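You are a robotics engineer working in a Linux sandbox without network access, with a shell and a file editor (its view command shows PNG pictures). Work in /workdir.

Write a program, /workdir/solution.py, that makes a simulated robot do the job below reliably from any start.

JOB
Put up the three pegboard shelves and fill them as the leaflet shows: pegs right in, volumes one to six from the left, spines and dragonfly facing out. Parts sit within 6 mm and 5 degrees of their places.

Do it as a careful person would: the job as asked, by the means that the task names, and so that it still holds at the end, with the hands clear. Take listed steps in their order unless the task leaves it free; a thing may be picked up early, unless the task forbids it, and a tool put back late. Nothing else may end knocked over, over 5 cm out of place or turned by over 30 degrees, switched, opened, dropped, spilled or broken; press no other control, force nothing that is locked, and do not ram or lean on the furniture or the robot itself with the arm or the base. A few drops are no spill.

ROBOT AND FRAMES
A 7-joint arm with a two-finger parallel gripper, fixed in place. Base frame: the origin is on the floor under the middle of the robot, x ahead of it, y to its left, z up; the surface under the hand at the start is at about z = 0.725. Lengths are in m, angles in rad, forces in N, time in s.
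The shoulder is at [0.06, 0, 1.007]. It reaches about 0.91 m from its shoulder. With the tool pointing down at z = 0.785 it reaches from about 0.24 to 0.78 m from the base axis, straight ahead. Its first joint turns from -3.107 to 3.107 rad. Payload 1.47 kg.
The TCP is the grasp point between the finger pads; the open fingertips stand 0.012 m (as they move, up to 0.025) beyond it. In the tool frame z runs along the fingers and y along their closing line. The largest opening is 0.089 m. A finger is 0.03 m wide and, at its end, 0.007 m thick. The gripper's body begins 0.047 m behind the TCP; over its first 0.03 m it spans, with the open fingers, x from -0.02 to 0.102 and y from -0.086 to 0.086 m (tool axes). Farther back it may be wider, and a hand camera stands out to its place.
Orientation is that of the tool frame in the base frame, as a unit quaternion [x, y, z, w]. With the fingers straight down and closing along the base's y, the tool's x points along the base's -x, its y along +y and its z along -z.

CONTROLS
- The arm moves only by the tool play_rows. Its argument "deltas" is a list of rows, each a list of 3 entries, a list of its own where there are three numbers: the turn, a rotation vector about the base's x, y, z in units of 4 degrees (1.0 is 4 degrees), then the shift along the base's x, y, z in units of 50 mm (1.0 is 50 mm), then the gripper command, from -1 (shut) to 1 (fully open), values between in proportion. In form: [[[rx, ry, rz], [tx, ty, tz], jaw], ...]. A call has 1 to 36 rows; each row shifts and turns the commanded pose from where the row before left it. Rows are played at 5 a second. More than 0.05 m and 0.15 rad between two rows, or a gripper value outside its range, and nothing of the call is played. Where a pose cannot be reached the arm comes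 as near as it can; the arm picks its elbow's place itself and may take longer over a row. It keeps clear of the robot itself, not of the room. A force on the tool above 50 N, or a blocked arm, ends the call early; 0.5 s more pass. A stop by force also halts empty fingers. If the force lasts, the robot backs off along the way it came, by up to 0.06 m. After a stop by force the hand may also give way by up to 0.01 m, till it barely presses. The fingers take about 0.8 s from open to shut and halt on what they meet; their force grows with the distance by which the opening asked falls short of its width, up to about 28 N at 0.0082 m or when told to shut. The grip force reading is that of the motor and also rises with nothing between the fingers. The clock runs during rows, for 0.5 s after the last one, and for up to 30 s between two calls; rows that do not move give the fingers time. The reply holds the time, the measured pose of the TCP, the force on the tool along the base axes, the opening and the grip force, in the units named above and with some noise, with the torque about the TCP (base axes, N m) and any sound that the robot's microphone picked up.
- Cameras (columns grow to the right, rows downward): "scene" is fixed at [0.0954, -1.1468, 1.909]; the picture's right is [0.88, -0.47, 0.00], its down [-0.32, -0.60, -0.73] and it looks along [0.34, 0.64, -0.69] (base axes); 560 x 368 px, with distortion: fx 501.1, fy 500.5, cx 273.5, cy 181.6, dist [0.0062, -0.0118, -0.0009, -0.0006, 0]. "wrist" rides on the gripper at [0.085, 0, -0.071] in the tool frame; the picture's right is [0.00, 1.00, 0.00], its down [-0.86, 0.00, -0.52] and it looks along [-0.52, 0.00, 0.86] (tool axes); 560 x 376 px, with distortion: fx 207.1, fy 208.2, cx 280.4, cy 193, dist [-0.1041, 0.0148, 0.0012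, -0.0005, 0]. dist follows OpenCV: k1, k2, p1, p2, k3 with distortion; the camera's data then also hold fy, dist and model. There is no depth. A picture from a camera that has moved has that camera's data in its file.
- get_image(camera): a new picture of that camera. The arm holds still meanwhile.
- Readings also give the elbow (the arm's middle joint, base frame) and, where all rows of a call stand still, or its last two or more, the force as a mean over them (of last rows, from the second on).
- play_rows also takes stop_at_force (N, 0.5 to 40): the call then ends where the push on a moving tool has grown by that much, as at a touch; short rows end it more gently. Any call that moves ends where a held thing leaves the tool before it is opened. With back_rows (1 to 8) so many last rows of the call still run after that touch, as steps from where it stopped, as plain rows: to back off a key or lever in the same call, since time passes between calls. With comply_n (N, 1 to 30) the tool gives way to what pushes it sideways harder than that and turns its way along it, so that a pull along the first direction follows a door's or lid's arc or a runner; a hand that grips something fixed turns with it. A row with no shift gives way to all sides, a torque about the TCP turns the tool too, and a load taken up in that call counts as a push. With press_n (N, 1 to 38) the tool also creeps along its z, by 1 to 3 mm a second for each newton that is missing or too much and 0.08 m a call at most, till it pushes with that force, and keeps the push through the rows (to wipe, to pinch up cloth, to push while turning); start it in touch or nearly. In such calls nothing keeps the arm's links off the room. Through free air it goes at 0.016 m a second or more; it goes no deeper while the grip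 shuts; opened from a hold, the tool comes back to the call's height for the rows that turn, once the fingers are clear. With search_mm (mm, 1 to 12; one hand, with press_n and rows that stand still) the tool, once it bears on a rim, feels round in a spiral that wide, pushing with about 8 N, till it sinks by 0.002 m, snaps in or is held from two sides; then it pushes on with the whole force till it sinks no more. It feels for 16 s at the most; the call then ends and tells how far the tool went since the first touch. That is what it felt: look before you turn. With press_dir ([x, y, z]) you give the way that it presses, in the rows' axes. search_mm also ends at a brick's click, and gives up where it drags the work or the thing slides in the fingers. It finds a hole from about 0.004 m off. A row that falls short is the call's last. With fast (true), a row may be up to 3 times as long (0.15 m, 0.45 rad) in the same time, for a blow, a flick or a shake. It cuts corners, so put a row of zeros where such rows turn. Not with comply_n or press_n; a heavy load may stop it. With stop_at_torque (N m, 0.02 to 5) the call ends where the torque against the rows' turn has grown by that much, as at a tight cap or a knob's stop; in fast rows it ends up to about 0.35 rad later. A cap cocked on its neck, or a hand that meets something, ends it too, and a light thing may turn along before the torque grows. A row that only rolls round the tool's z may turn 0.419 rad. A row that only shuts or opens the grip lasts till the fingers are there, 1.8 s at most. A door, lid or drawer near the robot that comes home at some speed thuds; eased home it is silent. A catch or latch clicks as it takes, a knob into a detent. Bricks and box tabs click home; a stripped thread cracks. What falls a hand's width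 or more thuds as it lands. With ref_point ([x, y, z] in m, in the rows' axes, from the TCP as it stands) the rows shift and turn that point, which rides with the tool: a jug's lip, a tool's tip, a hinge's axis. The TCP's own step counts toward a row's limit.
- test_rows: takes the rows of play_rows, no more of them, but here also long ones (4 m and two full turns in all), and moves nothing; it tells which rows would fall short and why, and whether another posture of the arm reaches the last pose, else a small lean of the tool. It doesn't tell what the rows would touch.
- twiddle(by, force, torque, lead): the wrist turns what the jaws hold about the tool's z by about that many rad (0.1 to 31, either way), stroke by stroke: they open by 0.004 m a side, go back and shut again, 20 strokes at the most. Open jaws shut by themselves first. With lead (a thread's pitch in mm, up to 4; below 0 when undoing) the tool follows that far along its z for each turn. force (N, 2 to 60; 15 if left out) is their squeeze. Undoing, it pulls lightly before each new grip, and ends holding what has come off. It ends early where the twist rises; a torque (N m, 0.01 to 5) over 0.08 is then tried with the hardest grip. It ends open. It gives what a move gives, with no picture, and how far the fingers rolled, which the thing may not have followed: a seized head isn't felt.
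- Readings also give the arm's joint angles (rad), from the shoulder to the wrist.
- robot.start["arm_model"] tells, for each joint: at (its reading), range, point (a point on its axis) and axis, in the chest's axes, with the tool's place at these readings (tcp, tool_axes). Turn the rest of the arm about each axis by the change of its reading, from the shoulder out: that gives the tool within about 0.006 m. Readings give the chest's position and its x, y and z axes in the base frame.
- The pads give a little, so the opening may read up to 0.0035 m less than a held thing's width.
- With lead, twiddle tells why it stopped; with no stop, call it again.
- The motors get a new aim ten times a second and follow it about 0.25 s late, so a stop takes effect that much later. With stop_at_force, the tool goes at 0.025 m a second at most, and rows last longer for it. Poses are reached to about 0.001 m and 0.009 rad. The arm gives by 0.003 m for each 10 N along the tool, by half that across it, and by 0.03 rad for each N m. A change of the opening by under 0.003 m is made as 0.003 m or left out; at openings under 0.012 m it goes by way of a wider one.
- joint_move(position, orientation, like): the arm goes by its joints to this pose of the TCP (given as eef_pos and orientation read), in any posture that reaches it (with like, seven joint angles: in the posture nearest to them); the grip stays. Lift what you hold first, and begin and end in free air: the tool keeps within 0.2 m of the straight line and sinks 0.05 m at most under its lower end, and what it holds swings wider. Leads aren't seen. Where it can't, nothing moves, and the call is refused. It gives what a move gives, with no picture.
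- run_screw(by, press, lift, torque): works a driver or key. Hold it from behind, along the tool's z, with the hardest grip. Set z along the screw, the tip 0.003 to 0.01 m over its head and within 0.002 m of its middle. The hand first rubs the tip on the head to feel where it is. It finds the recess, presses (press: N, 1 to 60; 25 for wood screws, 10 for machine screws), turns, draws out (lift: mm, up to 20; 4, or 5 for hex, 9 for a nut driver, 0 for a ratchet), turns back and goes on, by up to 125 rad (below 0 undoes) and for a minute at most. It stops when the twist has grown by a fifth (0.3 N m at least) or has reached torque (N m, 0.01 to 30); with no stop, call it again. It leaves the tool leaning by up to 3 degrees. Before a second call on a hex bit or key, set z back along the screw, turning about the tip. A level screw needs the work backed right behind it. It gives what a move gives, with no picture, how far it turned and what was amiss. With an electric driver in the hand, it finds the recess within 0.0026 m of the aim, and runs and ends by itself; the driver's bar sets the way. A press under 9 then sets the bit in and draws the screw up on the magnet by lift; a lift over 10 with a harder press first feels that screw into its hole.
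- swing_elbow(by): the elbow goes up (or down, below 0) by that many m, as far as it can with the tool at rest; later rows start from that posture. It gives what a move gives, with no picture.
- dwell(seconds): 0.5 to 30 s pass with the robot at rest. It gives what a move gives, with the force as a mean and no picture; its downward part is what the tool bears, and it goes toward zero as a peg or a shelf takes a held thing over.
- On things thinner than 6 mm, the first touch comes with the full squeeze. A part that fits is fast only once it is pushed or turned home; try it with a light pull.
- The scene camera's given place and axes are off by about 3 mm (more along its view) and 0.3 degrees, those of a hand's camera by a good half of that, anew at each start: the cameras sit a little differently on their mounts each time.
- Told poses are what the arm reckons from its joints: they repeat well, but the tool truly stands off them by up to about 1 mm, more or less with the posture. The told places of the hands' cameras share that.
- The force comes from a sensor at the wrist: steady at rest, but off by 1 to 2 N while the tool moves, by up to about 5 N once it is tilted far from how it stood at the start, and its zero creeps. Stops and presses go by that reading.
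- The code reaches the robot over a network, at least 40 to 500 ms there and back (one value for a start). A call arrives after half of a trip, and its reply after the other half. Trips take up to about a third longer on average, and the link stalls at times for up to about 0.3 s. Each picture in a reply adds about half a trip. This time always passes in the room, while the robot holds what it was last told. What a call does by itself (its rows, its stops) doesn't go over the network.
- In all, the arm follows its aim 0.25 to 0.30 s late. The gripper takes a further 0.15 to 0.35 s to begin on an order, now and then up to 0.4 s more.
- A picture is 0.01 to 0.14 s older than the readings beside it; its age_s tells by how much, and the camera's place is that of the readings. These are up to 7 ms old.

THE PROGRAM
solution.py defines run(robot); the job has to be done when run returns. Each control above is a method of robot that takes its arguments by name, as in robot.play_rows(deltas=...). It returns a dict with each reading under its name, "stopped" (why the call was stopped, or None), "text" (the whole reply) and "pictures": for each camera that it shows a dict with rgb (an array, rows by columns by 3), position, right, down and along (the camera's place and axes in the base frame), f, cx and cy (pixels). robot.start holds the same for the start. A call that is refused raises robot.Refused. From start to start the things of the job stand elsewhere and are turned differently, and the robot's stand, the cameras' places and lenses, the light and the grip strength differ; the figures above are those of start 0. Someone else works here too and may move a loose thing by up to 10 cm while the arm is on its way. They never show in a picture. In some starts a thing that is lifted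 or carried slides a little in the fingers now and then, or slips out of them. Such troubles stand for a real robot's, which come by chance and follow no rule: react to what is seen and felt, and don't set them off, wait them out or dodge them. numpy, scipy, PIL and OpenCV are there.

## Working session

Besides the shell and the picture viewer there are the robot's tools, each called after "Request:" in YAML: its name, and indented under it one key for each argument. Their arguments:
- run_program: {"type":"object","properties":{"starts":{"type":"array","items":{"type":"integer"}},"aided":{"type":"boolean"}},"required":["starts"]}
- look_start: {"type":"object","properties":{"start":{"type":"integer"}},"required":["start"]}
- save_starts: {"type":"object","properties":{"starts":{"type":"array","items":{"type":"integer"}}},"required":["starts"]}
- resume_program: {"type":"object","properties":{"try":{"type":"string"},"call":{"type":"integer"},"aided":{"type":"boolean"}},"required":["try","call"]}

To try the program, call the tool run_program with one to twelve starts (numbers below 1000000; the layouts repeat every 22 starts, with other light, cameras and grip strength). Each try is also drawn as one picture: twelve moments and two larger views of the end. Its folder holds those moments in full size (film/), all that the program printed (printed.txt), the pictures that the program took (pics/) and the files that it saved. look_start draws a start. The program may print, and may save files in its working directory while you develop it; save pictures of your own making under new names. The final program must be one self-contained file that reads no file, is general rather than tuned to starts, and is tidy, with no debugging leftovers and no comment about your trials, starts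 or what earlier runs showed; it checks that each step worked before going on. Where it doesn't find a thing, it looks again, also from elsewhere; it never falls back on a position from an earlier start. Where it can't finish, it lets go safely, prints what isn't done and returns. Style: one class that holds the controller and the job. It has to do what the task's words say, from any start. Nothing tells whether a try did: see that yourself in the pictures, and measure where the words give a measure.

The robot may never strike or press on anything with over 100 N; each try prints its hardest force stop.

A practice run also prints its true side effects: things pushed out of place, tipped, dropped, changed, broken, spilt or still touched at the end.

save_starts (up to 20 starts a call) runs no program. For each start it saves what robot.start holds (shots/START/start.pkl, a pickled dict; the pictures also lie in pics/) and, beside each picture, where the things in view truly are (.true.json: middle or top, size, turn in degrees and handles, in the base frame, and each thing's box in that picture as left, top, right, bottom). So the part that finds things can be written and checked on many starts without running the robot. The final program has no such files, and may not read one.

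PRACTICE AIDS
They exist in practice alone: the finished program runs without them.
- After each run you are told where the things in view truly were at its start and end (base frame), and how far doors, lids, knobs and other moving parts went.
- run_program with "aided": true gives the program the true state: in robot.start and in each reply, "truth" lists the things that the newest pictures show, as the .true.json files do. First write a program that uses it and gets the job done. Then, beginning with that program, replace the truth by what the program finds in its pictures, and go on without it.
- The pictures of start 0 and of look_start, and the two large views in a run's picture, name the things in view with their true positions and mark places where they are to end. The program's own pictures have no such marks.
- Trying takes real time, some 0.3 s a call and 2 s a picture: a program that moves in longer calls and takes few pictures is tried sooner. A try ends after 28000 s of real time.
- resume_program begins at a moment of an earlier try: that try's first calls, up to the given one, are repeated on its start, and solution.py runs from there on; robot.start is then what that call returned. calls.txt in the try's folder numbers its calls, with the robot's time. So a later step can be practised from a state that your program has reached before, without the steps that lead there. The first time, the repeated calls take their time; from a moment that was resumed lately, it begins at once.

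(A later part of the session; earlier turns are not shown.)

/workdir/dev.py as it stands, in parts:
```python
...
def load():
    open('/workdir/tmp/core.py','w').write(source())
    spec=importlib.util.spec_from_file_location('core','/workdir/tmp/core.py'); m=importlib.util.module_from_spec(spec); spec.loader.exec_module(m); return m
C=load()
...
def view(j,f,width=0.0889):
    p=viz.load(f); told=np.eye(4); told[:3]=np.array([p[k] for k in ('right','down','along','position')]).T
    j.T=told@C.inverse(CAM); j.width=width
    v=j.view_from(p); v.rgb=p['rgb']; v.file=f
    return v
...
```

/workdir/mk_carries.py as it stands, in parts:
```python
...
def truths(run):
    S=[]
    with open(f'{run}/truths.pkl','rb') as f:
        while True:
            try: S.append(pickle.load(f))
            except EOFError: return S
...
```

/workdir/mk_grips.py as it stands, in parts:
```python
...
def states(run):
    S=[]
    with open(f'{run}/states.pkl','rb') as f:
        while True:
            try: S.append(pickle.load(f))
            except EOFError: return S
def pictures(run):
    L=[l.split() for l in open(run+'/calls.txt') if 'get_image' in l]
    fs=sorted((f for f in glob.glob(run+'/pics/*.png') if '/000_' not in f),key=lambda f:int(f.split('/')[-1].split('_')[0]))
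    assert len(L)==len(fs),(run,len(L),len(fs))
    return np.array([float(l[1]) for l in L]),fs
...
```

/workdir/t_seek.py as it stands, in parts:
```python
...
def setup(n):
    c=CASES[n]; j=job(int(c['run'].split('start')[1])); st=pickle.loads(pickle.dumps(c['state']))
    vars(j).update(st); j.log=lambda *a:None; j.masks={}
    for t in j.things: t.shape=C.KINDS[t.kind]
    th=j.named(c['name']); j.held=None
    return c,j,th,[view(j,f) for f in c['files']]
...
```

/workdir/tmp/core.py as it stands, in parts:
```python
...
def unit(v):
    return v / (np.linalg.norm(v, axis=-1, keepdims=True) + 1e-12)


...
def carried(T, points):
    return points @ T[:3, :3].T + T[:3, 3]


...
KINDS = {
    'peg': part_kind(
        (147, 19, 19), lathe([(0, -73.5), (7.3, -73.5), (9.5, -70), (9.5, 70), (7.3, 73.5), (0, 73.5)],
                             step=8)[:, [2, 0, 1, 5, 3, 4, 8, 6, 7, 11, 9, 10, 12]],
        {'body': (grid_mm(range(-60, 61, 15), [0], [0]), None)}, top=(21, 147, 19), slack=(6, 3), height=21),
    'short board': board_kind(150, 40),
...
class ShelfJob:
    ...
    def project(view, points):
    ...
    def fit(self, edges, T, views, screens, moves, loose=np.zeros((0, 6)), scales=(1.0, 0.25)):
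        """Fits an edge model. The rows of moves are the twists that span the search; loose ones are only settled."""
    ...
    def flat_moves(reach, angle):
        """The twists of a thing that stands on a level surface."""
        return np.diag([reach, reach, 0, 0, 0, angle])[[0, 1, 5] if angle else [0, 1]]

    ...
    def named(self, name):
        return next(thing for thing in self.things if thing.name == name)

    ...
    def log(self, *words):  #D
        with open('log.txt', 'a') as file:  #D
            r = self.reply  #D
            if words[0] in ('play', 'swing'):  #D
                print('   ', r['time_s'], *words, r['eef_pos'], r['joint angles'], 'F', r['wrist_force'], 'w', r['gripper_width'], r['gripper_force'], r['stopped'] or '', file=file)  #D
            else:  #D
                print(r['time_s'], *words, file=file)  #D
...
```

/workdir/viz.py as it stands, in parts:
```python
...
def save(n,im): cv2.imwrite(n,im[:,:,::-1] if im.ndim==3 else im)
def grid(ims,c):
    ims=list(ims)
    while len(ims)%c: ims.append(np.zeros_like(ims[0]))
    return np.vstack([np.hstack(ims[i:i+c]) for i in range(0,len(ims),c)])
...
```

Request:
run_program:
  starts: [6,20,9,2]
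  aided: true

```text
start 6: the program ran to its end; ended at 2260 s after 1083 calls; force stops 1, the hardest at 50 N; side effects: none; picture: runs/024_start6/film.png
truly, at the start (base frame, m): oak peg middle [0.55, 0.058, 0.746], turned -90.0 degrees; oak peg middle [0.55, 0.012, 0.746], turned -90.0 degrees; short walnut board middle [0.54, -0.275, 0.783], turned 0.0 degrees; oak peg middle [0.55, -0.038, 0.746], turned -90.0 degrees; oak peg middle [0.55, -0.088, 0.746], turned -90.0 degrees; long walnut board middle [0.66, -0.38, 0.783], turned -90.0 degrees; oak peg middle [0.55, -0.138, 0.746], turned -90.0 degrees; oak peg middle [0.55, -0.192, 0.746], turned -90.0 degrees; short walnut board middle [0.54, -0.345, 0.783], turned 0.0 degrees; blue pocket volume middle [0.625, 0.219, 0.79], turned -92.0 degrees; green pocket volume middle [0.698, 0.403, 0.79], turned -79.0 degrees; red pocket volume middle [0.622, 0.116, 0.79], turned -85.0 degrees; cream pocket volume middle [0.73, 0.216, 0.79], turned -120.0 degrees; teal pocket volume middle [0.617, 0.17, 0.79], turned -84.0 degrees; brown pocket volume middle [0.602, 0.295, 0.79], turned -77.0 degrees; small black bookend middle [0.361, 0.209, 0.765], turned 38.0 degrees
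truly, at the end (base frame, m): oak peg middle [0.777, 0.231, 0.888], turned -90.0 degrees; oak peg middle [0.777, 0.151, 0.888], turned -91.0 degrees; short walnut board middle [0.762, 0.189, 0.9], turned 90.0 degrees; oak peg middle [0.777, -0.169, 0.808], turned -91.0 degrees; long walnut board middle [0.762, -0.047, 0.82], turned 90.0 degrees; oak peg middle [0.777, -0.251, 0.968], turned -90.0 degrees; oak peg middle [0.777, -0.331, 0.968], turned -89.0 degrees; short walnut board middle [0.761, -0.292, 0.98], turned 90.0 degrees; blue pocket volume middle [0.762, 0.008, 0.893], turned -90.0 degrees; green pocket volume middle [0.762, -0.017, 0.893], turned -90.0 degrees; red pocket volume middle [0.761, -0.039, 0.893], turned -90.0 degrees; cream pocket volume middle [0.761, -0.062, 0.893], turned -90.0 degrees; teal pocket volume middle [0.761, -0.086, 0.893], turned -90.0 degrees; brown pocket volume middle [0.76, -0.108, 0.893], turned -90.0 degrees; small black bookend middle [0.764, 0.039, 0.868], turned 90.0 degrees; small black bookend middle [0.761, -0.143, 0.868], turned -90.0 degrees
the vase does not stand where it was left
not done: ['vase']

start 20: the program ran to its end; ended at 2031 s after 977 calls; force stops 0; side effects: none; picture: runs/024_start20/film.png
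truly, at the start (base frame, m): oak peg middle [0.55, 0.008, 0.746], turned -90.0 degrees; oak peg middle [0.55, -0.038, 0.746], turned -90.0 degrees; short walnut board middle [0.54, -0.325, 0.783], turned 0.0 degrees; oak peg middle [0.55, -0.088, 0.746], turned -90.0 degrees; oak peg middle [0.55, -0.138, 0.746], turned -90.0 degrees; long walnut board middle [0.66, -0.43, 0.783], turned -90.0 degrees; oak peg middle [0.55, -0.188, 0.746], turned -90.0 degrees; oak peg middle [0.55, -0.242, 0.746], turned -90.0 degrees; short walnut board middle [0.54, -0.395, 0.783], turned 0.0 degrees; blue pocket volume middle [0.6, 0.173, 0.79], turned -93.0 degrees; green pocket volume middle [0.591, 0.352, 0.79], turned -77.0 degrees; red pocket volume middle [0.74, 0.082, 0.79], turned -110.0 degrees; cream pocket volume middle [0.603, 0.224, 0.79], turned -97.0 degrees; teal pocket volume middle [0.621, 0.089, 0.79], turned -87.0 degrees; brown pocket volume middle [0.695, 0.28, 0.79], turned -94.0 degrees; small black bookend middle [0.525, 0.28, 0.765], turned -79.0 degrees
truly, at the end (base frame, m): oak peg middle [0.777, 0.181, 0.888], turned -90.0 degrees; oak peg middle [0.777, 0.101, 0.888], turned -91.0 degrees; short walnut board middle [0.762, 0.139, 0.9], turned 90.0 degrees; oak peg middle [0.777, -0.219, 0.808], turned -91.0 degrees; long walnut board middle [0.762, -0.1, 0.82], turned 90.0 degrees; oak peg middle [0.777, -0.299, 0.968], turned -91.0 degrees; oak peg middle [0.777, -0.38, 0.968], turned -90.0 degrees; short walnut board middle [0.762, -0.339, 0.98], turned 90.0 degrees; blue pocket volume middle [0.764, -0.042, 0.893], turned -90.0 degrees; green pocket volume middle [0.761, -0.065, 0.893], turned -90.0 degrees; red pocket volume middle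 [0.761, -0.087, 0.893], turned -90.0 degrees; cream pocket volume middle [0.761, -0.11, 0.893], turned -90.0 degrees; teal pocket volume middle [0.761, -0.134, 0.893], turned -90.0 degrees; brown pocket volume middle [0.76, -0.158, 0.893], turned -90.0 degrees; small black bookend middle [0.761, -0.192, 0.868], turned -90.0 degrees; small black bookend middle [0.764, -0.009, 0.868], turned 92.0 degrees
not done: []

start 9: the program ran to its end; ended at 1968 s after 1068 calls; force stops 0; side effects: none; picture: runs/024_start9/film.png
truly, at the start (base frame, m): oak peg middle [0.55, 0.158, 0.746], turned -90.0 degrees; oak peg middle [0.55, 0.112, 0.746], turned -90.0 degrees; short walnut board middle [0.54, -0.175, 0.783], turned 0.0 degrees; oak peg middle [0.55, 0.062, 0.746], turned -90.0 degrees; oak peg middle [0.55, 0.012, 0.746], turned -90.0 degrees; long walnut board middle [0.66, -0.28, 0.783], turned -90.0 degrees; oak peg middle [0.55, -0.038, 0.746], turned -90.0 degrees; oak peg middle [0.55, -0.092, 0.746], turned -90.0 degrees; short walnut board middle [0.54, -0.245, 0.783], turned 0.0 degrees; blue pocket volume middle [0.618, 0.322, 0.79], turned -93.0 degrees; green pocket volume middle [0.49, 0.424, 0.79], turned -94.0 degrees; red pocket volume middle [0.662, 0.218, 0.79], turned -98.0 degrees; cream pocket volume middle [0.516, 0.242, 0.79], turned -124.0 degrees; teal pocket volume middle [0.625, 0.268, 0.79], turned -95.0 degrees; brown pocket volume middle [0.621, 0.408, 0.79], turned -63.0 degrees; small black bookend middle [0.758, 0.324, 0.765], turned -77.0 degrees
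truly, at the end (base frame, m): oak peg middle [0.777, 0.331, 0.888], turned -90.0 degrees; oak peg middle [0.777, 0.251, 0.888], turned -91.0 degrees; short walnut board middle [0.762, 0.291, 0.9], turned 90.0 degrees; oak peg middle [0.777, -0.07, 0.808], turned -90.0 degrees; long walnut board middle [0.762, 0.048, 0.82], turned 90.0 degrees; oak peg middle [0.777, -0.15, 0.968], turned -90.0 degrees; oak peg middle [0.777, -0.23, 0.968], turned -89.0 degrees; short walnut board middle [0.762, -0.192, 0.98], turned 90.0 degrees; blue pocket volume middle [0.762, 0.109, 0.893], turned -90.0 degrees; green pocket volume middle [0.76, 0.085, 0.893], turned -90.0 degrees; red pocket volume middle [0.623, 0.125, 0.749], turned 0.0 degrees; cream pocket volume middle [0.76, 0.04, 0.893], turned -90.0 degrees; teal pocket volume middle [0.759, 0.016, 0.893], turned -90.0 degrees; brown pocket volume middle [0.759, -0.007, 0.893], turned -90.0 degrees; small black bookend middle [0.758, -0.042, 0.868], turned -90.0 degrees; small black bookend middle [0.409, -0.412, 0.745], turned 29.0 degrees
the plant is not where it was
a move was stopped in row 5: the held thing left the tool; the commanded pose is now the measured one
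the left bookend did not come to rest as it should
the left bookend did not come to rest as it should
the left bookend slipped out of the fingers
the volume 3 slipped out of the fingers
the frame does not stand where it was left
not done: ['left bookend', 'volume 3', 'plant', 'frame']

start 2: the program ran to its end; ended at 2092 s after 947 calls; force stops 0; side effects: none; picture: runs/024_start2/film.png
truly, at the start (base frame, m): oak peg middle [0.55, 0.158, 0.746], turned -90.0 degrees; oak peg middle [0.55, 0.112, 0.746], turned -90.0 degrees; short walnut board middle [0.54, -0.175, 0.783], turned 0.0 degrees; oak peg middle [0.55, 0.062, 0.746], turned -90.0 degrees; oak peg middle [0.55, 0.012, 0.746], turned -90.0 degrees; long walnut board middle [0.66, -0.28, 0.783], turned -90.0 degrees; oak peg middle [0.55, -0.038, 0.746], turned -90.0 degrees; oak peg middle [0.55, -0.092, 0.746], turned -90.0 degrees; short walnut board middle [0.54, -0.245, 0.783], turned 0.0 degrees; blue pocket volume middle [0.694, 0.321, 0.79], turned -86.0 degrees; green pocket volume middle [0.65, 0.499, 0.79], turned -111.0 degrees; red pocket volume middle [0.616, 0.208, 0.79], turned -99.0 degrees; cream pocket volume middle [0.578, 0.336, 0.79], turned -90.0 degrees; teal pocket volume middle [0.616, 0.263, 0.79], turned -103.0 degrees; brown pocket volume middle [0.718, 0.397, 0.79], turned -110.0 degrees; small black bookend middle [0.495, 0.269, 0.765], turned 100.0 degrees
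truly, at the end (base frame, m): oak peg middle [0.777, 0.331, 0.888], turned -90.0 degrees; oak peg middle [0.777, 0.25, 0.888], turned -90.0 degrees; short walnut board middle [0.762, 0.289, 0.9], turned 90.0 degrees; oak peg middle [0.777, -0.07, 0.808], turned -90.0 degrees; long walnut board middle [0.762, 0.048, 0.82], turned 90.0 degrees; oak peg middle [0.777, -0.149, 0.968], turned -90.0 degrees; oak peg middle [0.777, -0.229, 0.968], turned -90.0 degrees; short walnut board middle [0.762, -0.188, 0.98], turned 90.0 degrees; blue pocket volume middle [0.761, 0.107, 0.893], turned -89.0 degrees; green pocket volume middle [0.76, 0.084, 0.893], turned -90.0 degrees; red pocket volume middle [0.76, 0.061, 0.893], turned -90.0 degrees; cream pocket volume middle [0.571, 0.337, 0.79], turned -90.0 degrees; teal pocket volume middle [0.761, 0.014, 0.893], turned -90.0 degrees; brown pocket volume middle [0.76, -0.009, 0.893], turned -90.0 degrees; small black bookend middle [0.763, 0.139, 0.868], turned 90.0 degrees; small black bookend middle [0.312, -0.543, 0.765], turned -153.0 degrees
the fingers did not get hold of the plant
the plant is not where it was
the volume 4 slipped out of the fingers
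the right bookend slipped out of the fingers
the frame slipped out of the fingers
not done: ['volume 4', 'right bookend', 'plant', 'frame']
```

```bash
cd /workdir; sort -n tmp/seek0.txt tmp/seek1.txt | cut -c1-140; cat ev.sh
```

```text
0 volume 3 5 best 0.63 63 | hit [2, 3, 4] [0.58, 0.58, 0.54] | false [0.63, 0.62]
1 peg 6 3 best 0.54 1 | hit [0, 1, 2] [0.54, 0.54, 0.54] | false [0.4, 0.39]
2 peg 1 4 best 0.65 2 | hit [0, 1, 2] [0.65, 0.64, 0.64] | false [0.61, 0.54]
3 peg 2 4 best 0.69 2 | hit [0, 1, 2] [0.69, 0.69, 0.69] | false [0.41, 0.4]
4 peg 3 4 best 0.77 2 | hit [0, 1, 2] [0.77, 0.76, 0.66] | false [0.54, 0.51]
5 peg 4 3 best 0.79 2 | hit [0, 1] [0.79, 0.79] | false [0.57, 0.55]
6 peg 5 3 best 0.71 2 | hit [0, 1, 2] [0.71, 0.71, 0.69] | false [0.58, 0.55]
7 peg 6 4 best 0.63 2 | hit [0, 1, 2] [0.63, 0.63, 0.59] | false [0.46, 0.44]
8 long board 6 best 0.65 2 | hit [0, 1, 2] [0.65, 0.64, 0.64] | false [0.59, 0.56]
9 left board 6 best 0.57 2 | hit [0, 1] [0.57, 0.57] | false [0.54, 0.43]
10 right board 5 best 0.62 1 | hit [0, 1, 4] [0.62, 0.62, 0.49] | false [0.52, 0.51]
11 left bookend 5 best 0.55 9000 | hit [] [] | false [0.55, 0.47]
12 volume 1 5 best 0.68 66 | hit [3] [0.45] | false [0.68, 0.65]
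13 volume 3 5 best 0.64 185 | hit [7, 8] [0.45, 0.44] | false [0.64, 0.64]
14 volume 4 5 best 0.64 278 | hit [6, 7, 8] [0.42, 0.42, 0.42] | false [0.64, 0.6]
15 volume 5 5 best 0.68 2 | hit [0, 1] [0.68, 0.68] | false [0.45, 0.43]
16 volume 6 5 best 0.66 2 | hit [0, 1, 2] [0.66, 0.66, 0.58] | false [0.42, 0.31]
17 right bookend 5 best 0.64 2 | hit [0] [0.64] | false [0.45, 0.44]
18 plant 3 best 0.6 9000 | hit [] [] | false [0.6, 0.59]
19 frame 4 best 0.57 9000 | hit [] [] | false [0.57, 0.51]
20 vase 4 best 0.51 9000 | hit [] [] | false [0.51, 0.51]
21 volume 1 5 best 0.61 155 | hit [1, 7, 9] [0.61, 0.57, 0.56] | false [0.61, 0.6]
22 volume 5 5 best 0.65 167 | hit [3, 4, 5] [0.63, 0.63, 0.6] | false [0.65, 0.63]
23 left bookend 6 best 0.52 9000 | hit [] [] | false [0.52, 0.43]
24 volume 2 5 best 0.62 255 | hit [4, 5] [0.57, 0.57] | false [0.62, 0.61]
25 volume 3 5 best 0.63 149 | hit [] [] | false [0.63, 0.63]
26 volume 4 6 best 0.44 3 | hit [0, 1, 2] [0.44, 0.42, 0.39] | false [0.28, 0.28]
27 volume 6 5 best 0.64 157 | hit [6, 18] [0.48, 0.33] | false [0.64, 0.64]
28 right bookend 5 best 0.53 195 | hit [1, 2, 3] [0.51, 0.51, 0.5] | false [0.53, 0.48]
29 plant 3 best 0.56 9000 | hit [] [] | false [0.56, 0.54]
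30 frame 4 best 0.43 9000 | hit [] [] | false [0.43, 0.41]
31 vase 4 best 0.5 9000 | hit [] [] | false [0.5, 0.5]
32 frame 5 best 0.65 9000 | hit [] [] | false [0.65, 0.56]
33 peg 1 4 best 0.53 1 | hit [0, 1, 2] [0.53, 0.51, 0.49] | false [0.43, 0.41]
34 peg 2 4 best 0.5 1 | hit [0, 2, 4] [0.5, 0.46, 0.45] | false [0.46, 0.45]
35 peg 3 4 best 0.54 1 | hit [0, 1, 2] [0.54, 0.54, 0.5] | false [0.45, 0.45]
36 peg 4 4 best 0.55 0 | hit [0, 1, 2] [0.55, 0.55, 0.52] | false [0.49, 0.48]
37 peg 5 4 best 0.55 1 | hit [0, 1, 2] [0.55, 0.55, 0.49] | false [0.47, 0.47]
38 peg 6 4 best 0.54 2 | hit [0, 1, 2] [0.54, 0.52, 0.52] | false [0.45, 0.4]
39 long board 8 best 0.63 2 | hit [0, 1, 2] [0.63, 0.63, 0.63] | false [0.48, 0.47]
40 frame 6 best 0.7 9000 | hit [] [] | false [0.7, 0.49]
41 volume 6 6 best 0.67 167 | hit [2, 3, 5] [0.64, 0.63, 0.53] | false [0.67, 0.65]
42 left board 6 best 0.63 79 | hit [1, 2, 4] [0.56, 0.56, 0.38] | false [0.63, 0.53]
43 volume 6 6 best 0.64 2 | hit [0, 1, 2] [0.64, 0.64, 0.53] | false [0.29, 0.28]
44 right bookend 6 best 0.66 9000 | hit [] [] | false [0.66, 0.65]
#!/bin/bash
# ev.sh RUN t0 t1 [exclude-regex]: events without moves and refits
awk -v a=$2 -v b=$3 '$1+0>=a && $1+0<=b' runs/$1/log.txt | grep -v -E "^    |refit|CHECKPOINT|found|cover|${4:-zzz}" | sed -E 's/-?0\. /0 /g; s/\. / /g; s/\.\]/]/g; s/, / /g; s/  +/ /g; s/\[ /[/g; s/ \]/]/g; s/set\(\)/-/; s/False//; s/truth//; s/pocket volume//' | cut -c1-${5:-140}
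```

```bash
cd /workdir && grep -n "vase" runs/024_start6/log.txt | cut -c1-220 | tail -22; grep -n "stopped\|force" runs/024_start6/log.txt | grep -v stop_at_force | cut -c1-300 | head
```

```text
51:89.2 found vase [0.8322 0.3045 0.7725] 0.0 0.47
93:163.2 plan vase ({'volume 6', 'volume 1'}, 32.4, [0.286, -0.55], 'aside', [0.0, 0.0], False, 0.016, [-9.0, 0.0, 41.0], [0.97, 0.0, -0.26])
173:285.8 plan vase (set(), 16.4, [0.376, -0.1], 'aside', [0.0, 0.0], False, 0.016, [9.0, 0.0, 41.0], [0.97, -0.0, -0.26])
174:285.8 CHECKPOINT vase
180:304.1 refit vase 1 0.011 [-0.  -0.7  0.   0.   0.   0. ] 0.5 32 
181:304.1 refit vase 1 0.002 [0. 0. 0. 0. 0. 0.] 0.49 32 
182:304.1 refit vase 1 0.022 [0. 0. 0. 0. 0. 0.] 0.5 32 
184:309.5 refit vase 2 0.011 [ 0.8 -0.   0.   0.   0.   0. ] 0.5 154 
185:309.5 refit vase 1 0.002 [ 0.1 -0.   0.   0.   0.   0. ] 0.48 118 
186:309.5 refit vase 1 0.022 [ 0.1 -0.   0.   0.   0.   0. ] 0.48 118 
191:317.7 learn vase [ 0.3 -0.   0. ] 0.52 0.52 
194:321.8 grip vase 1 0.57 0.56 [ 1.  0. -1. -0.  0.  0.] 
199:332.3 SLID vase 1 0.25 0.54 [ 1. -0. -2.  0.  0.  0.] 
201:334.5 SLID vase 2 0.28 0.51 [ 1. -0. -2.  0.  0.  0.] 
204:343.7 grip vase 1 0.53 0.53 [-1.  0. -0.  0.  1. -0.] 
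211:356.2 refit vase 1 0.011 [-10.7   5.1   0.    0.    0.    0. ] 0.07 42 
212:356.2 refit vase 1 0.002 [-0.2 -0.1  0.   0.   0.   0. ] 0.08 44 
213:356.2 refit vase 1 0.022 [-3.4  2.5  0.   0.   0.   0. ] 0.08 44 
214:356.2 TROUBLE the vase does not stand where it was left
216:359.1 SEEK vase [ 0.377 -0.1    0.745]
226:388.4 CHECKPOINT sought vase
```

```bash
cd /workdir && sed -n 200,226p runs/024_start6/log.txt | cut -c1-250; cat mont.py | head -30; python mont.py 024_start6 3 343.7 356.2 359.1 365 370 380; ls -la --time-style=full-iso runs/024_start*/film.png
```

```text
    334.5 play 2 {} [0.385, -0.1032, 1.0183] [0.29, 0.815, -0.887, 1.332, 0.11, 2.512, 2.623] F [0.5, 0.5, -0.8] w 0.0224 27.9 
334.5 SLID vase 2 0.28 0.51 [ 1. -0. -2.  0.  0.  0.] 
    338.2 play 8 {'stop_at_force': 13} [0.3842, -0.1028, 0.9791] [0.298, 0.86, -0.883, 1.391, 0.159, 2.431, 2.648] F [0.8, 0.5, -0.6] w 0.0224 27.6 
    343.7 play 23 {'stop_at_force': 13} [0.3839, -0.1022, 0.8655] [0.278, 1.03, -0.82, 1.45, 0.286, 2.236, 2.672] F [0.4, 0.4, -0.4] w 0.0224 28.1 
343.7 grip vase 1 0.53 0.53 [-1.  0. -0.  0.  1. -0.] 
    348.2 play 15 {'stop_at_force': 7} [0.3839, -0.103, 0.8222] [0.255, 1.11, -0.789, 1.435, 0.333, 2.178, 2.683] F [0.4, 0.6, -0.5] w 0.0224 28.1 
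    351.3 play 19 {'stop_at_force': 5} [0.3843, -0.103, 0.8146] [0.248, 1.122, -0.782, 1.429, 0.342, 2.166, 2.679] F [0.2, 0.5, 0.8] w 0.0224 27.3 stopped in row 11: the force on the tool changed by as much as was asked; the commanded pose now lies o
351.3 released off [ 1.   0.2 -1.   0.4 -0.   0.1]
    352.7 play 1 {} [0.3843, -0.103, 0.8146] [0.248, 1.122, -0.782, 1.429, 0.342, 2.166, 2.679] F [0.3, 0.5, 0.5] w 0.0356 0.0 
    354.4 play 4 {} [0.3833, -0.1029, 0.8808] [0.291, 0.997, -0.838, 1.464, 0.271, 2.246, 2.669] F [0.4, 0.4, 0.6] w 0.0356 0.1 
    356.2 play 5 {} [0.3828, -0.1024, 0.9806] [0.309, 0.855, -0.894, 1.4, 0.155, 2.429, 2.635] F [0.3, 0.6, 0.4] w 0.0356 0.0 
356.2 refit vase 1 0.011 [-10.7   5.1   0.    0.    0.    0. ] 0.07 42 
356.2 refit vase 1 0.002 [-0.2 -0.1  0.   0.   0.   0. ] 0.08 44 
356.2 refit vase 1 0.022 [-3.4  2.5  0.   0.   0.   0. ] 0.08 44 
356.2 TROUBLE the vase does not stand where it was left
    359.1 play 1 {} [0.3831, -0.1024, 0.9806] [0.307, 0.859, -0.892, 1.396, 0.155, 2.431, 2.634] F [0.4, 0.5, 0.4] w 0.0883 0.0 
359.1 SEEK vase [ 0.377 -0.1    0.745]
    364.8 play 24 {} [0.3091, 0.0844, 0.9298] [1.311, -0.288, -0.309, 2.606, -0.771, 1.583, 2.574] F [0.7, -0.4, 1.0] w 0.0883 0.1 
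    367.8 play 8 {} [0.3401, 0.0027, 0.9926] [1.148, -0.853, -0.51, 2.609, -0.857, 1.635, 2.152] F [0.1, -0.2, 0.7] w 0.0883 0.0 
    371.5 swing like [ 0.91 -0.82 -0.46  2.58  0.36  0.72  0.51] off 0.03 [0.3846, 0.2208, 1.1037] [0.883, -0.803, -0.443, 2.567, 0.394, 0.731, 0.487] F [-0.6, 0.2, -0.9] w 0.0883 0.0 
    375.0 swing like [ 0.59 -0.77 -0.4   2.53  1.96 -0.47 -1.63] off 0.01 [0.4631, -0.0821, 1.0991] [0.585, -0.764, -0.389, 2.532, 1.958, -0.464, -1.625] F [0.3, -0.6, -0.2] w 0.0883 0.0 
    377.0 swing like [ 0.47 -0.75 -0.38  2.51  2.63 -0.98 -2.54] off 0.05 [0.3015, -0.0795, 1.0032] [0.518, -0.768, -0.394, 2.519, 2.601, -0.997, -2.491] F [0.0, 0.0, 0.0] w 0.0883 0.0 
    381.6 swing like [ 0.1  -0.9  -0.67  2.6   0.72  0.51 -1.67] off 0.02 [0.438, -0.1767, 1.1433] [0.108, -0.915, -0.674, 2.606, 0.705, 0.501, -1.655] F [0.0, -0.6, -0.5] w 0.0883 0.0 
    383.6 swing like [-0.08 -0.96 -0.79  2.63 -0.08  1.16 -1.32] off 0.01 [0.2929, -0.1704, 0.9917] [-0.089, -0.967, -0.78, 2.641, -0.082, 1.154, -1.319] F [-0.4, 0.2, -0.4] w 0.0883 0.0 
    386.7 swing like [-0.13 -1.   -1.15  2.81  0.46  1.3  -1.85] off 0.01 [0.29, -0.0804, 1.0068] [-0.134, -1.009, -1.15, 2.817, 0.457, 1.293, -1.847] F [-0.3, -0.2, -1.0] w 0.0883 0.0 
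    388.4 swing like [-0.44 -0.37 -1.05  2.54  0.5   1.36 -2.32] off 0.01 [0.2264, -0.2277, 0.9296] [-0.433, -0.38, -1.056, 2.545, 0.494, 1.351, -2.313] F [-0.3, -0.4, -0.7] w 0.0883 0.1 
388.4 CHECKPOINT sought vase
"""python mont.py RUN cols t1 t2 ... [crop=x0,x1,y0,y1] [k=scale]: wrist pictures nearest to the given times"""
import sys,glob,viz,cv2,numpy as np
run='runs/'+sys.argv[1]; c=int(sys.argv[2])
fs=sorted(glob.glob(run+'/pics/*.png')); fs=[f for f in fs if '/000_' not in f]
ts=np.array([float(l.split()[1]) for l in open(run+'/calls.txt') if 'get_image' in l])[-len(fs):]
o=dict(a.split('=') for a in sys.argv[3:] if '=' in a); ims=[]
for t in [float(a) for a in sys.argv[3:] if '=' not in a]:
    f=fs[np.abs(ts-t).argmin()]; im=cv2.imread(f)[:,:,::-1].copy(); im=cv2.resize(im,(560,376))
    if 'crop' in o: x0,x1,y0,y1=map(int,o['crop'].split(',')); im=im[y0:y1,x0:x1]
    k=float(o.get('k',1)); im=cv2.resize(im,None,fx=k,fy=k,interpolation=cv2.INTER_CUBIC if k>1 else cv2.INTER_AREA)
    cv2.putText(im,f.split('/')[-1][:3]+' %d'%t,(5,15),0,0.5,(255,0,0),1); ims.append(im)
viz.save('tmp/m.png',viz.grid(ims,c))
-rw-r--r-- 1 agent agent 1768330 1970-01-01 00:00:00.000000000 +0000 runs/024_start2/film.png
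-rw-r--r-- 1 agent agent 1696836 1970-01-01 00:00:00.000000000 +0000 runs/024_start20/film.png
-rw-r--r-- 1 agent agent 1771774 1970-01-01 00:00:00.000000000 +0000 runs/024_start6/film.png
-rw-r--r-- 1 agent agent 1747375 1970-01-01 00:00:00.000000000 +0000 runs/024_start9/film.png
```

View /workdir/tmp/m.png

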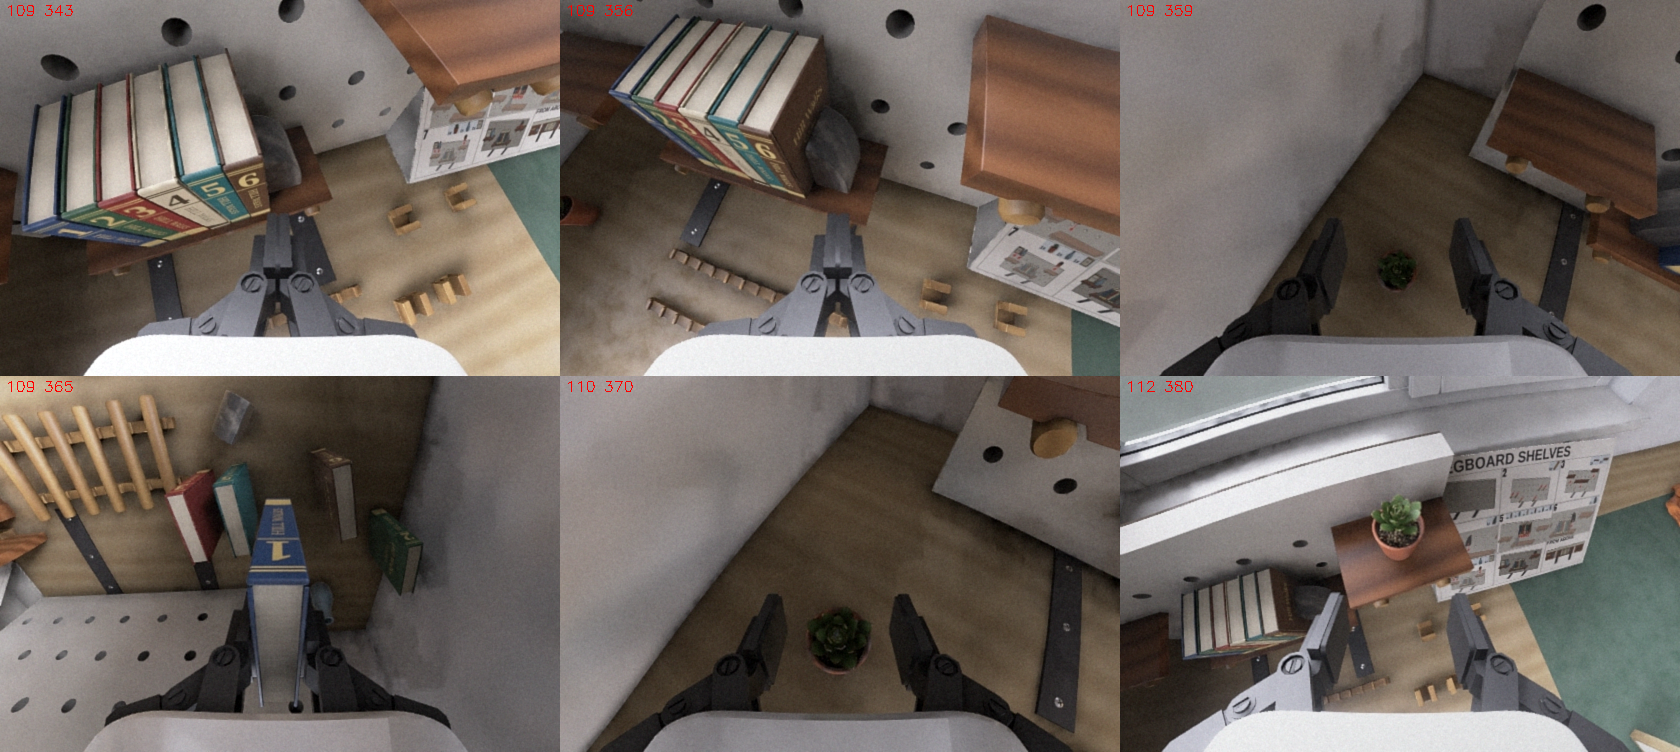

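```bash
cd /workdir && grep -n "def pictures" -A6 mk_grips.py; sed -i "s|^fs=sorted(glob.glob(run+'/pics/\*.png'));|fs=sorted(glob.glob(run+'/pics/*.png'),key=lambda f:int(f.split('/')[-1].split('_')[0]));|" mont.py && python mont.py 024_start6 3 343.7 356.2 367.8 k=0.8
```

```text
9:def pictures(run):
10-    L=[l.split() for l in open(run+'/calls.txt') if 'get_image' in l]
11-    fs=sorted((f for f in glob.glob(run+'/pics/*.png') if '/000_' not in f),key=lambda f:int(f.split('/')[-1].split('_')[0]))
12-    assert len(L)==len(fs),(run,len(L),len(fs))
13-    return np.array([float(l[1]) for l in L]),fs
14-if __name__=='__main__':
15-  out=[]
```

View /workdir/tmp/m.png

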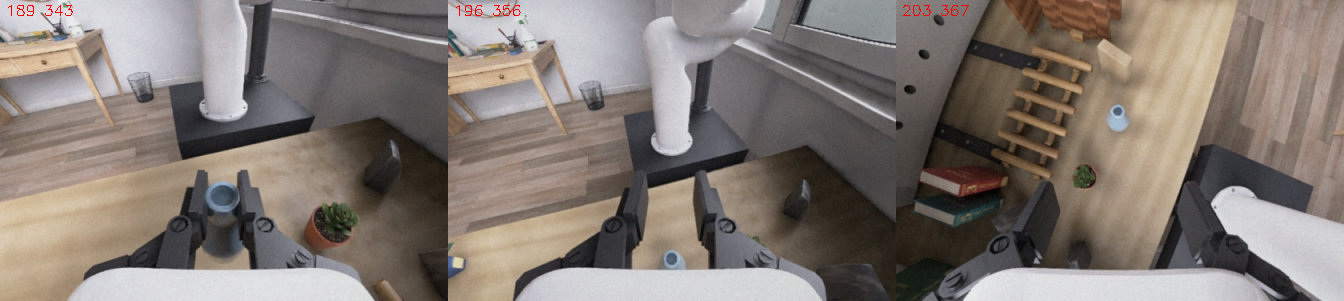

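```bash
cd /workdir && cat > t_faces.py <<'F'
from mk_carries import *
run='runs/024_start20'; S=states(run); ts,fs=pictures(run); TR=truths(run)
j=job(20); vars(j).update(S[-1][2]); j.log=lambda *a:None; j.masks={}
first={t.name:t.T for t in S[0][2]['things']}
ins={}
for l in open(run+'/log.txt'):
    m=re.match(r'([0-9.]+) INSPECT (.*?) \[',l)
    if m: ins[m.group(2)]=float(m.group(1))
def face(v,T,o,a,b,na,nb,k=3):
    g=np.array(o)+np.linspace(-.5,.5,na*k)[None,:,None]*np.array(a)*na+np.linspace(-.5,.5,nb*k)[:,None,None]*np.array(b)*nb
    return cv2.remap(v.rgb,j.project(v,C.carried(T,g*1e-3)).astype(np.float32),None,cv2.INTER_CUBIC)
rows=[]
for n in range(1,7):
    th=j.named(f'volume {n}'); k=np.searchsorted(ts,ins[th.name]+.01)-1; 
    v1,v2=view(j,fs[k-1]),view(j,fs[k])
    T=j.fit(C.KINDS['book'].edges,th.T,[v1,v2],[],j.flat_moves(.004,.03)).T
    rows+=[face(v2,T,(-45,0,0),(0,-1,0),(0,0,-1),26,134,2),face(v2,T,(0,-11,0),(1,0,0),(0,0,-1),94,134,2)]
th=j.named('frame'); k=np.searchsorted(ts,ins['frame']+.01)-1; v=view(j,fs[k])
fr=face(v,th.T,(-11,0,0),(0,-1,0),(0,0,-1),72,89,3)
im=np.hstack(rows+[np.pad(fr,((0,268-fr.shape[0]),(0,0),(0,0)))])
viz.save('tmp/m.png',im); print(im.shape)
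F
timeout 200 python t_faces.py
```

```text
(268, 1656, 3)
```

View /workdir/tmp/m.png

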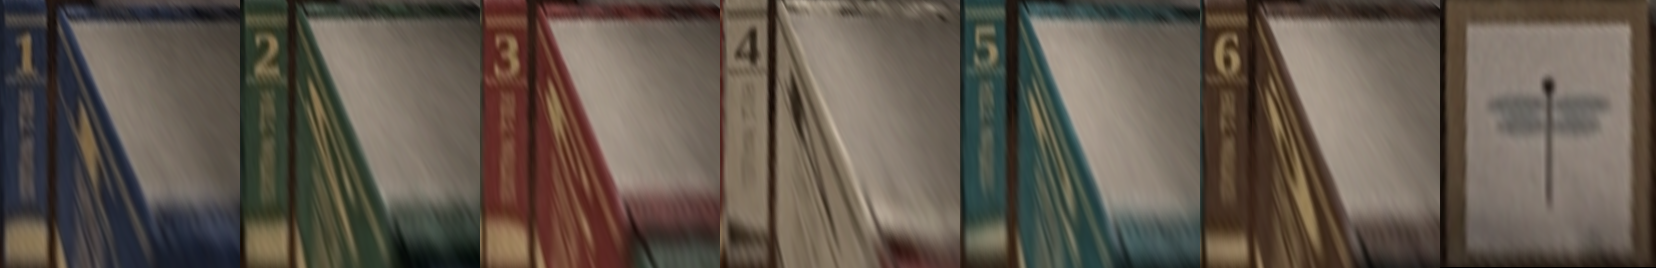

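```bash
cd /workdir && cat > t_faces2.py <<'F'
from t_seek import *
import dev; sys.modules['core']=C
F={}
for k in (0,1): F.update(pickle.load(open(f'tmp/seekfits{k}.pkl','rb')))
def face(j,vs,T,o,a,b,na,nb,k=1.6):
    n=T[:3,:3]@C.unit(np.array(o,float)); c=C.carried(T,np.array(o)*1e-3)
    q=[(C.unit(v.T[:3,3]-c)@n)/np.linalg.norm(v.T[:3,3]-c)**2 for v in vs]; v=vs[int(np.argmax(q))]
    g=np.array(o)+np.linspace(-.5,.5,int(na*k))[None,:,None]*np.array(a)*na+np.linspace(-.5,.5,int(nb*k))[:,None,None]*np.array(b)*nb
    return cv2.remap(v.rgb,j.project(v,C.carried(T,g*1e-3)).astype(np.float32),None,cv2.INTER_CUBIC)*(max(q)>0.8)
ims=[]
for n in (12,13,14,15,16,24,27,41,43,21,22,26):
    c,j,th,vs=setup(n); tr=np.array(c['truth'][0]['centre'])
    f=[f for f in F[n] if np.linalg.norm(f.T[:3,3]-tr)<0.006][0]; T=f.T
    im=np.hstack([face(j,vs,T,(0,11,0),(-1,0,0),(0,0,-1),94,134),face(j,vs,T,(-45,0,0),(0,-1,0),(0,0,-1),26,134),face(j,vs,T,(0,-11,0),(1,0,0),(0,0,-1),94,134),face(j,vs,T,(45,0,0),(0,1,0),(0,0,-1),26,134)]).astype(np.uint8)
    cv2.putText(im,str(n),(5,15),0,0.5,(255,0,0),1); ims.append(np.pad(im,((0,4),(0,8),(0,0)),constant_values=255))
viz.save('tmp/m.png',viz.grid(ims,4))
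F
timeout 300 python t_faces2.py
```

```text
(no output)
```

View /workdir/tmp/m.png

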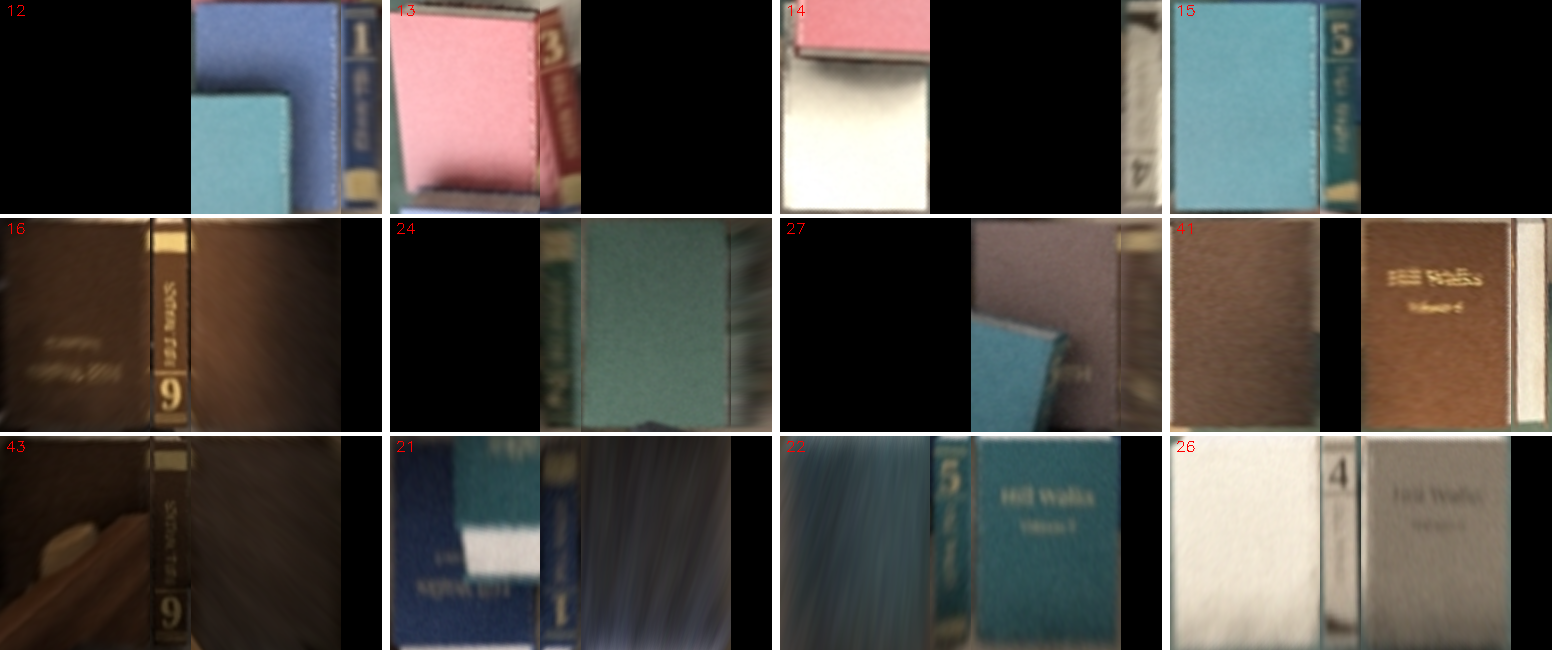

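```bash
cd /workdir && grep -n "TROUBLE" runs/024_start9/log.txt runs/024_start2/log.txt | cut -c1-150; t=$(grep "TROUBLE the frame" runs/024_start9/log.txt | cut -d' ' -f1 | cut -d. -f1); ./ev.sh 024_start9 $((t-70)) $((t+1)); grep -h "refit frame" runs/024_start9/log.txt | tail -3 | cut -c1-120; t=$(grep "TROUBLE a move" runs/024_start9/log.txt | cut -d' ' -f1 | cut -d. -f1); ./ev.sh 024_start9 $((t-40)) $((t+230))
```

```text
runs/024_start9/log.txt:466:646.4 TROUBLE the plant is not where it was
runs/024_start9/log.txt:759:1042.5 TROUBLE a move was stopped in row 5: the held thing left the tool; the commanded pose is now the measured one
runs/024_start9/log.txt:769:1057.1 TROUBLE the left bookend did not come to rest as it should
runs/024_start9/log.txt:779:1071.9 TROUBLE the left bookend did not come to rest as it should
runs/024_start9/log.txt:784:1077.6 TROUBLE the left bookend slipped out of the fingers
runs/024_start9/log.txt:951:1324.9 TROUBLE the volume 3 slipped out of the fingers
runs/024_start9/log.txt:1329:1901.5 TROUBLE the frame does not stand where it was left
runs/024_start2/log.txt:149:267.1 TROUBLE the fingers did not get hold of the plant
runs/024_start2/log.txt:158:274.2 TROUBLE the plant is not where it was
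runs/024_start2/log.txt:976:1629.6 TROUBLE the volume 4 slipped out of the fingers
runs/024_start2/log.txt:1152:1937.8 TROUBLE the right bookend slipped out of the fingers
runs/024_start2/log.txt:1186:1997.2 TROUBLE the frame slipped out of the fingers
1831.5 released off [0.6 -0.6 0 -0.1 -0.1 -0.2]
1836.1 plan frame (- 3.0 [0.776 0.32] '' [0.0 0.0]  0.016 [-5.0 0.0 2.0] [0.41 -0.67 -0.62])
1857.6 learn frame [0 0 0] 0.35 0.35 
1860.9 SLID frame 1 0.19 0.59 [-1 1 -32 2 1 -0] 
1863.0 SLID frame 2 0.24 0.67 [-1 1 -32 1 1 -0] 
1873.4 SLID frame 1 0.29 0.66 [-1 0 -5 0 -1 0] 
1875.2 SLID frame 2 0.36 0.51 [8 0 -6 0 -14 0] 
1885.1 grip frame 1 0.54 0.57 [-1 0 -1 0 1 0] 
1892.0 released off [-0.4 0.8 -0.5 0 -0.1 0.2]
1901.5 TROUBLE the frame does not stand where it was left
1901.5 refit frame 2 0.011 [ 1.3  9.7  0.  -0.  -0.   0.6] 0.21 229 
1901.5 refit frame 1 0.002 [ 0.3 -1.3  0.   0.   0.   0.2] 0.16 115 
1901.5 refit frame 1 0.022 [ -1.6 -23.8   0.   -0.   -0.   -6.1] 0.16 114 
1002.9 grip left bookend 1 0.6 0.63 [0 0 0 0 0 0]  small [-31.2 -90.3 -49.2] yaw -11 tilt 0
1010.5 released off [-0.5 -0.1 0 -0.2 0.1 0]
1015.0 plan left bookend (- 6.5 [0.761 0.14] '' [-14.0 -0.0]  0.028 [-17.0 -1.0 -6.0] [0.55 -0.74 -0.37])
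1038.7 learn left bookend [2.1 -3 0] 0.11 0.37  small [-30.7 -87.3 0] yaw 3 tilt 0
1042.5 TROUBLE a move was stopped in row 5: the held thing left the tool; the commanded pose is now the measured one
1044.0 grip left bookend 1 0.13 0.28 [-3 4 -30 0 0 0]  small [-28 -84.7 -87.8] yaw 4 tilt 0
1046.8 grip left bookend 1 0.1 0.31 [-2 3 -33 0 0 -0]  small [-27.7 -89.5 -165.2] yaw 4 tilt 0
1052.7 grip left bookend 1 0.1 0.29 [-3 3 -29 0 0 -0]  small [-28.1 -90 -52.4] yaw 3 tilt 0
1057.1 TROUBLE the left bookend did not come to rest as it should
1058.5 grip left bookend 1 0.11 0.31 [-3 4 -27 0 0 0]  small [-28.6 -89.7 -202.1] yaw 3 tilt 0
1061.5 grip left bookend 1 0.11 0.3 [-3 4 -28 0 0 -0]  small [-27.2 -90 -165.5] yaw 3 tilt 0
1067.3 grip left bookend 1 0.07 0.27 [-3 4 -29 0 0 -0]  small [-28.1 -89.3 -52.6] yaw 3 tilt 0
1071.9 TROUBLE the left bookend did not come to rest as it should
1073.6 grip left bookend 1 0.17 0.22 [0 -1 -13 4 3 -0]  small [-28.1 -89.6 -202.3] yaw 3 tilt 0
1077.6 TROUBLE the left bookend slipped out of the fingers
1081.0 SEEK left bookend [0.492 -0.361 0.745]
1107.1 plan volume 1 (- 3.1 [0.761 0.108] '' [0.0 0.0]  0.016 [-40.0 0.0 34.0] [0.31 -0.39 -0.87])
1128.2 learn volume 1 [-0.7 0.9 0] 0.45 0.45  blue [1.1 -0.2 0] yaw 0 tilt 0
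1131.7 grip volume 1 1 0.75 0.75 [0 0 -1 -1 0 0]  blue [0.9 -0.7 -0.3] yaw 0 tilt 0
1137.3 grip volume 1 1 0.74 0.75 [-1 0 0 0 1 0]  blue [1.2 0.5 -0.2] yaw 0 tilt 2
1143.6 grip volume 1 1 0.74 0.74 [-1 0 -1 0 1 0]  blue [1.3 -0.2 -0.6] yaw 0 tilt 2
1150.8 released off [0 0.1 0.7 0.2 0 0]
1159.7 INSPECT volume 1 [1.2 -0.1 0 0 0 0.3] True  blue [1 0.4 0.1] yaw 0 tilt 2
1159.7 plan volume 2 (- 4.2 [0.344 -0.361] 'aside' [0.0 0.0]  0.016 [-0.0 0.0 29.0] [0.0 -0.0 -1.0])
1180.8 learn volume 2 [1.4 -0.1 0] 0.36 0.33  green [-0.4 -0.1 0] yaw 0 tilt 0
1184.1 grip volume 2 1 0.71 0.71 [0 0 1 0 0 -0]  green [-0.1 0 0.3] yaw 0 tilt 0
1191.6 grip volume 2 1 0.58 0.49 [1 -1 -3 0 0 -0]  green [-0.6 -0.8 0] yaw 0 tilt 0
1197.5 grip volume 2 1 0.66 0.66 [0 0 0 0 0 0]  green [-0.2 0.1 0.2] yaw 0 tilt 0
1205.0 released off [0.6 0.3 0.2 0.2 0.1 0]
1209.4 plan volume 2 (- 5.7 [0.727 0.084] '' [0.0 0.0]  0.016 [-37.0 0.0 34.0] [0.19 -0.24 -0.95])
1229.7 learn volume 2 [-0.8 1.1 0] 0.41 0.41  green [0.8 -1.4 0] yaw 0 tilt 0
1233.1 grip volume 2 1 0.75 0.75 [0 0 0 0 0 -0]  green [1.7 -1.5 0.4] yaw 0 tilt 0
1238.1 grip volume 2 1 0.49 0.55 [5 0 -7 0 -3 -0]  green [1.7 0.4 -0.2] yaw 0 tilt 2
1244.1 grip volume 2 1 0.72 0.73 [-1 0 1 0 0 -0]  green [1.8 0.5 0.1] yaw 0 tilt 1
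1250.9 released off [-0.1 0.2 -0.7 -0.2 0.1 0]
1263.6 INSPECT volume 2 [-32.6 -0.2 0 0 0 0.3]   blue [1 23.6 0.1] yaw 0 tilt 2
```

```bash
cd /workdir && python mont.py 024_start9 4 1038.7 1044 1052.7 1073.6 1863 1875.2 1885.1 1901.5 crop=100,460,60,376 && awk '$1+0>=1038 && $1+0<=1078' runs/024_start9/log.txt | grep "^    " | sed -E 's/\[[^]]*\] F/F/' | cut -c1-170 | head -22
```

```text
    1038.7 play 2 {} [0.4817, -0.3472, 0.7602] F [-1.1, 3.1, 3.8] w 0.0394 25.2 
    1040.7 play 5 {} [0.4794, -0.3496, 0.8085] F [-2.8, 0.9, 1.4] w 0.0265 12.7 stopped in row 5: the held thing left the tool; the commanded pose is now the measured one
    1042.5 play 6 {} [0.4795, -0.3495, 0.8087] F [-1.6, 1.7, 1.0] w 0.0261 25.7 
    1044.0 play 3 {} [0.479, -0.3497, 0.8481] F [-1.5, 1.5, -3.0] w 0.025 25.2 
    1046.8 play 4 {} [0.4787, -0.345, 0.9254] F [-1.8, 1.7, -2.6] w 0.025 26.3 
    1052.7 play 24 {'stop_at_force': 13} [0.479, -0.3446, 0.8125] F [-2.4, 2.0, 3.0] w 0.025 26.0 
    1054.4 play 16 {'stop_at_force': 7} [0.4786, -0.3447, 0.8124] F [-1.8, 1.8, 0.3] w 0.025 25.8 stopped in row 3: the force on the tool changed by as much as was asked;
    1055.2 play 1 {} [0.4786, -0.3448, 0.8125] F [-2.0, 1.8, 4.1] w 0.025 26.0 
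    1057.1 play 6 {} [0.4791, -0.3445, 0.9225] F [-1.4, 2.3, -2.7] w 0.025 25.8 
    1058.5 play 3 {} [0.4795, -0.3448, 0.9624] F [-1.6, 2.0, -3.3] w 0.025 26.1 
    1061.5 play 2 {} [0.4781, -0.3445, 0.9257] F [-1.6, 1.6, -3.1] w 0.025 26.2 
    1067.3 play 24 {'stop_at_force': 13} [0.4791, -0.3452, 0.8128] F [-1.4, 1.3, 1.0] w 0.025 25.6 
    1069.1 play 16 {'stop_at_force': 7} [0.4786, -0.345, 0.8125] F [-1.7, 1.7, 1.3] w 0.025 26.2 stopped in row 4: the force on the tool changed by as much as was asked; 
    1070.0 play 1 {} [0.4793, -0.3449, 0.8128] F [-2.1, 1.9, 4.1] w 0.025 26.2 
    1071.9 play 6 {} [0.4781, -0.3448, 0.9223] F [-1.5, 1.5, -2.7] w 0.025 26.3 
    1073.6 play 3 {} [0.4789, -0.3449, 0.9627] F [-1.6, 1.5, 0.2] w 0.0 20.1 stopped in row 3: the held thing left the tool; the commanded pose is now the measured one
    1075.7 play 2 {} [0.4785, -0.3447, 0.9255] F [-1.6, 1.7, 0.0] w 0.0 19.7 
    1077.6 play 6 {} [0.4785, -0.3447, 0.9257] F [-1.5, 1.7, 0.1] w 0.0 20.1 
```

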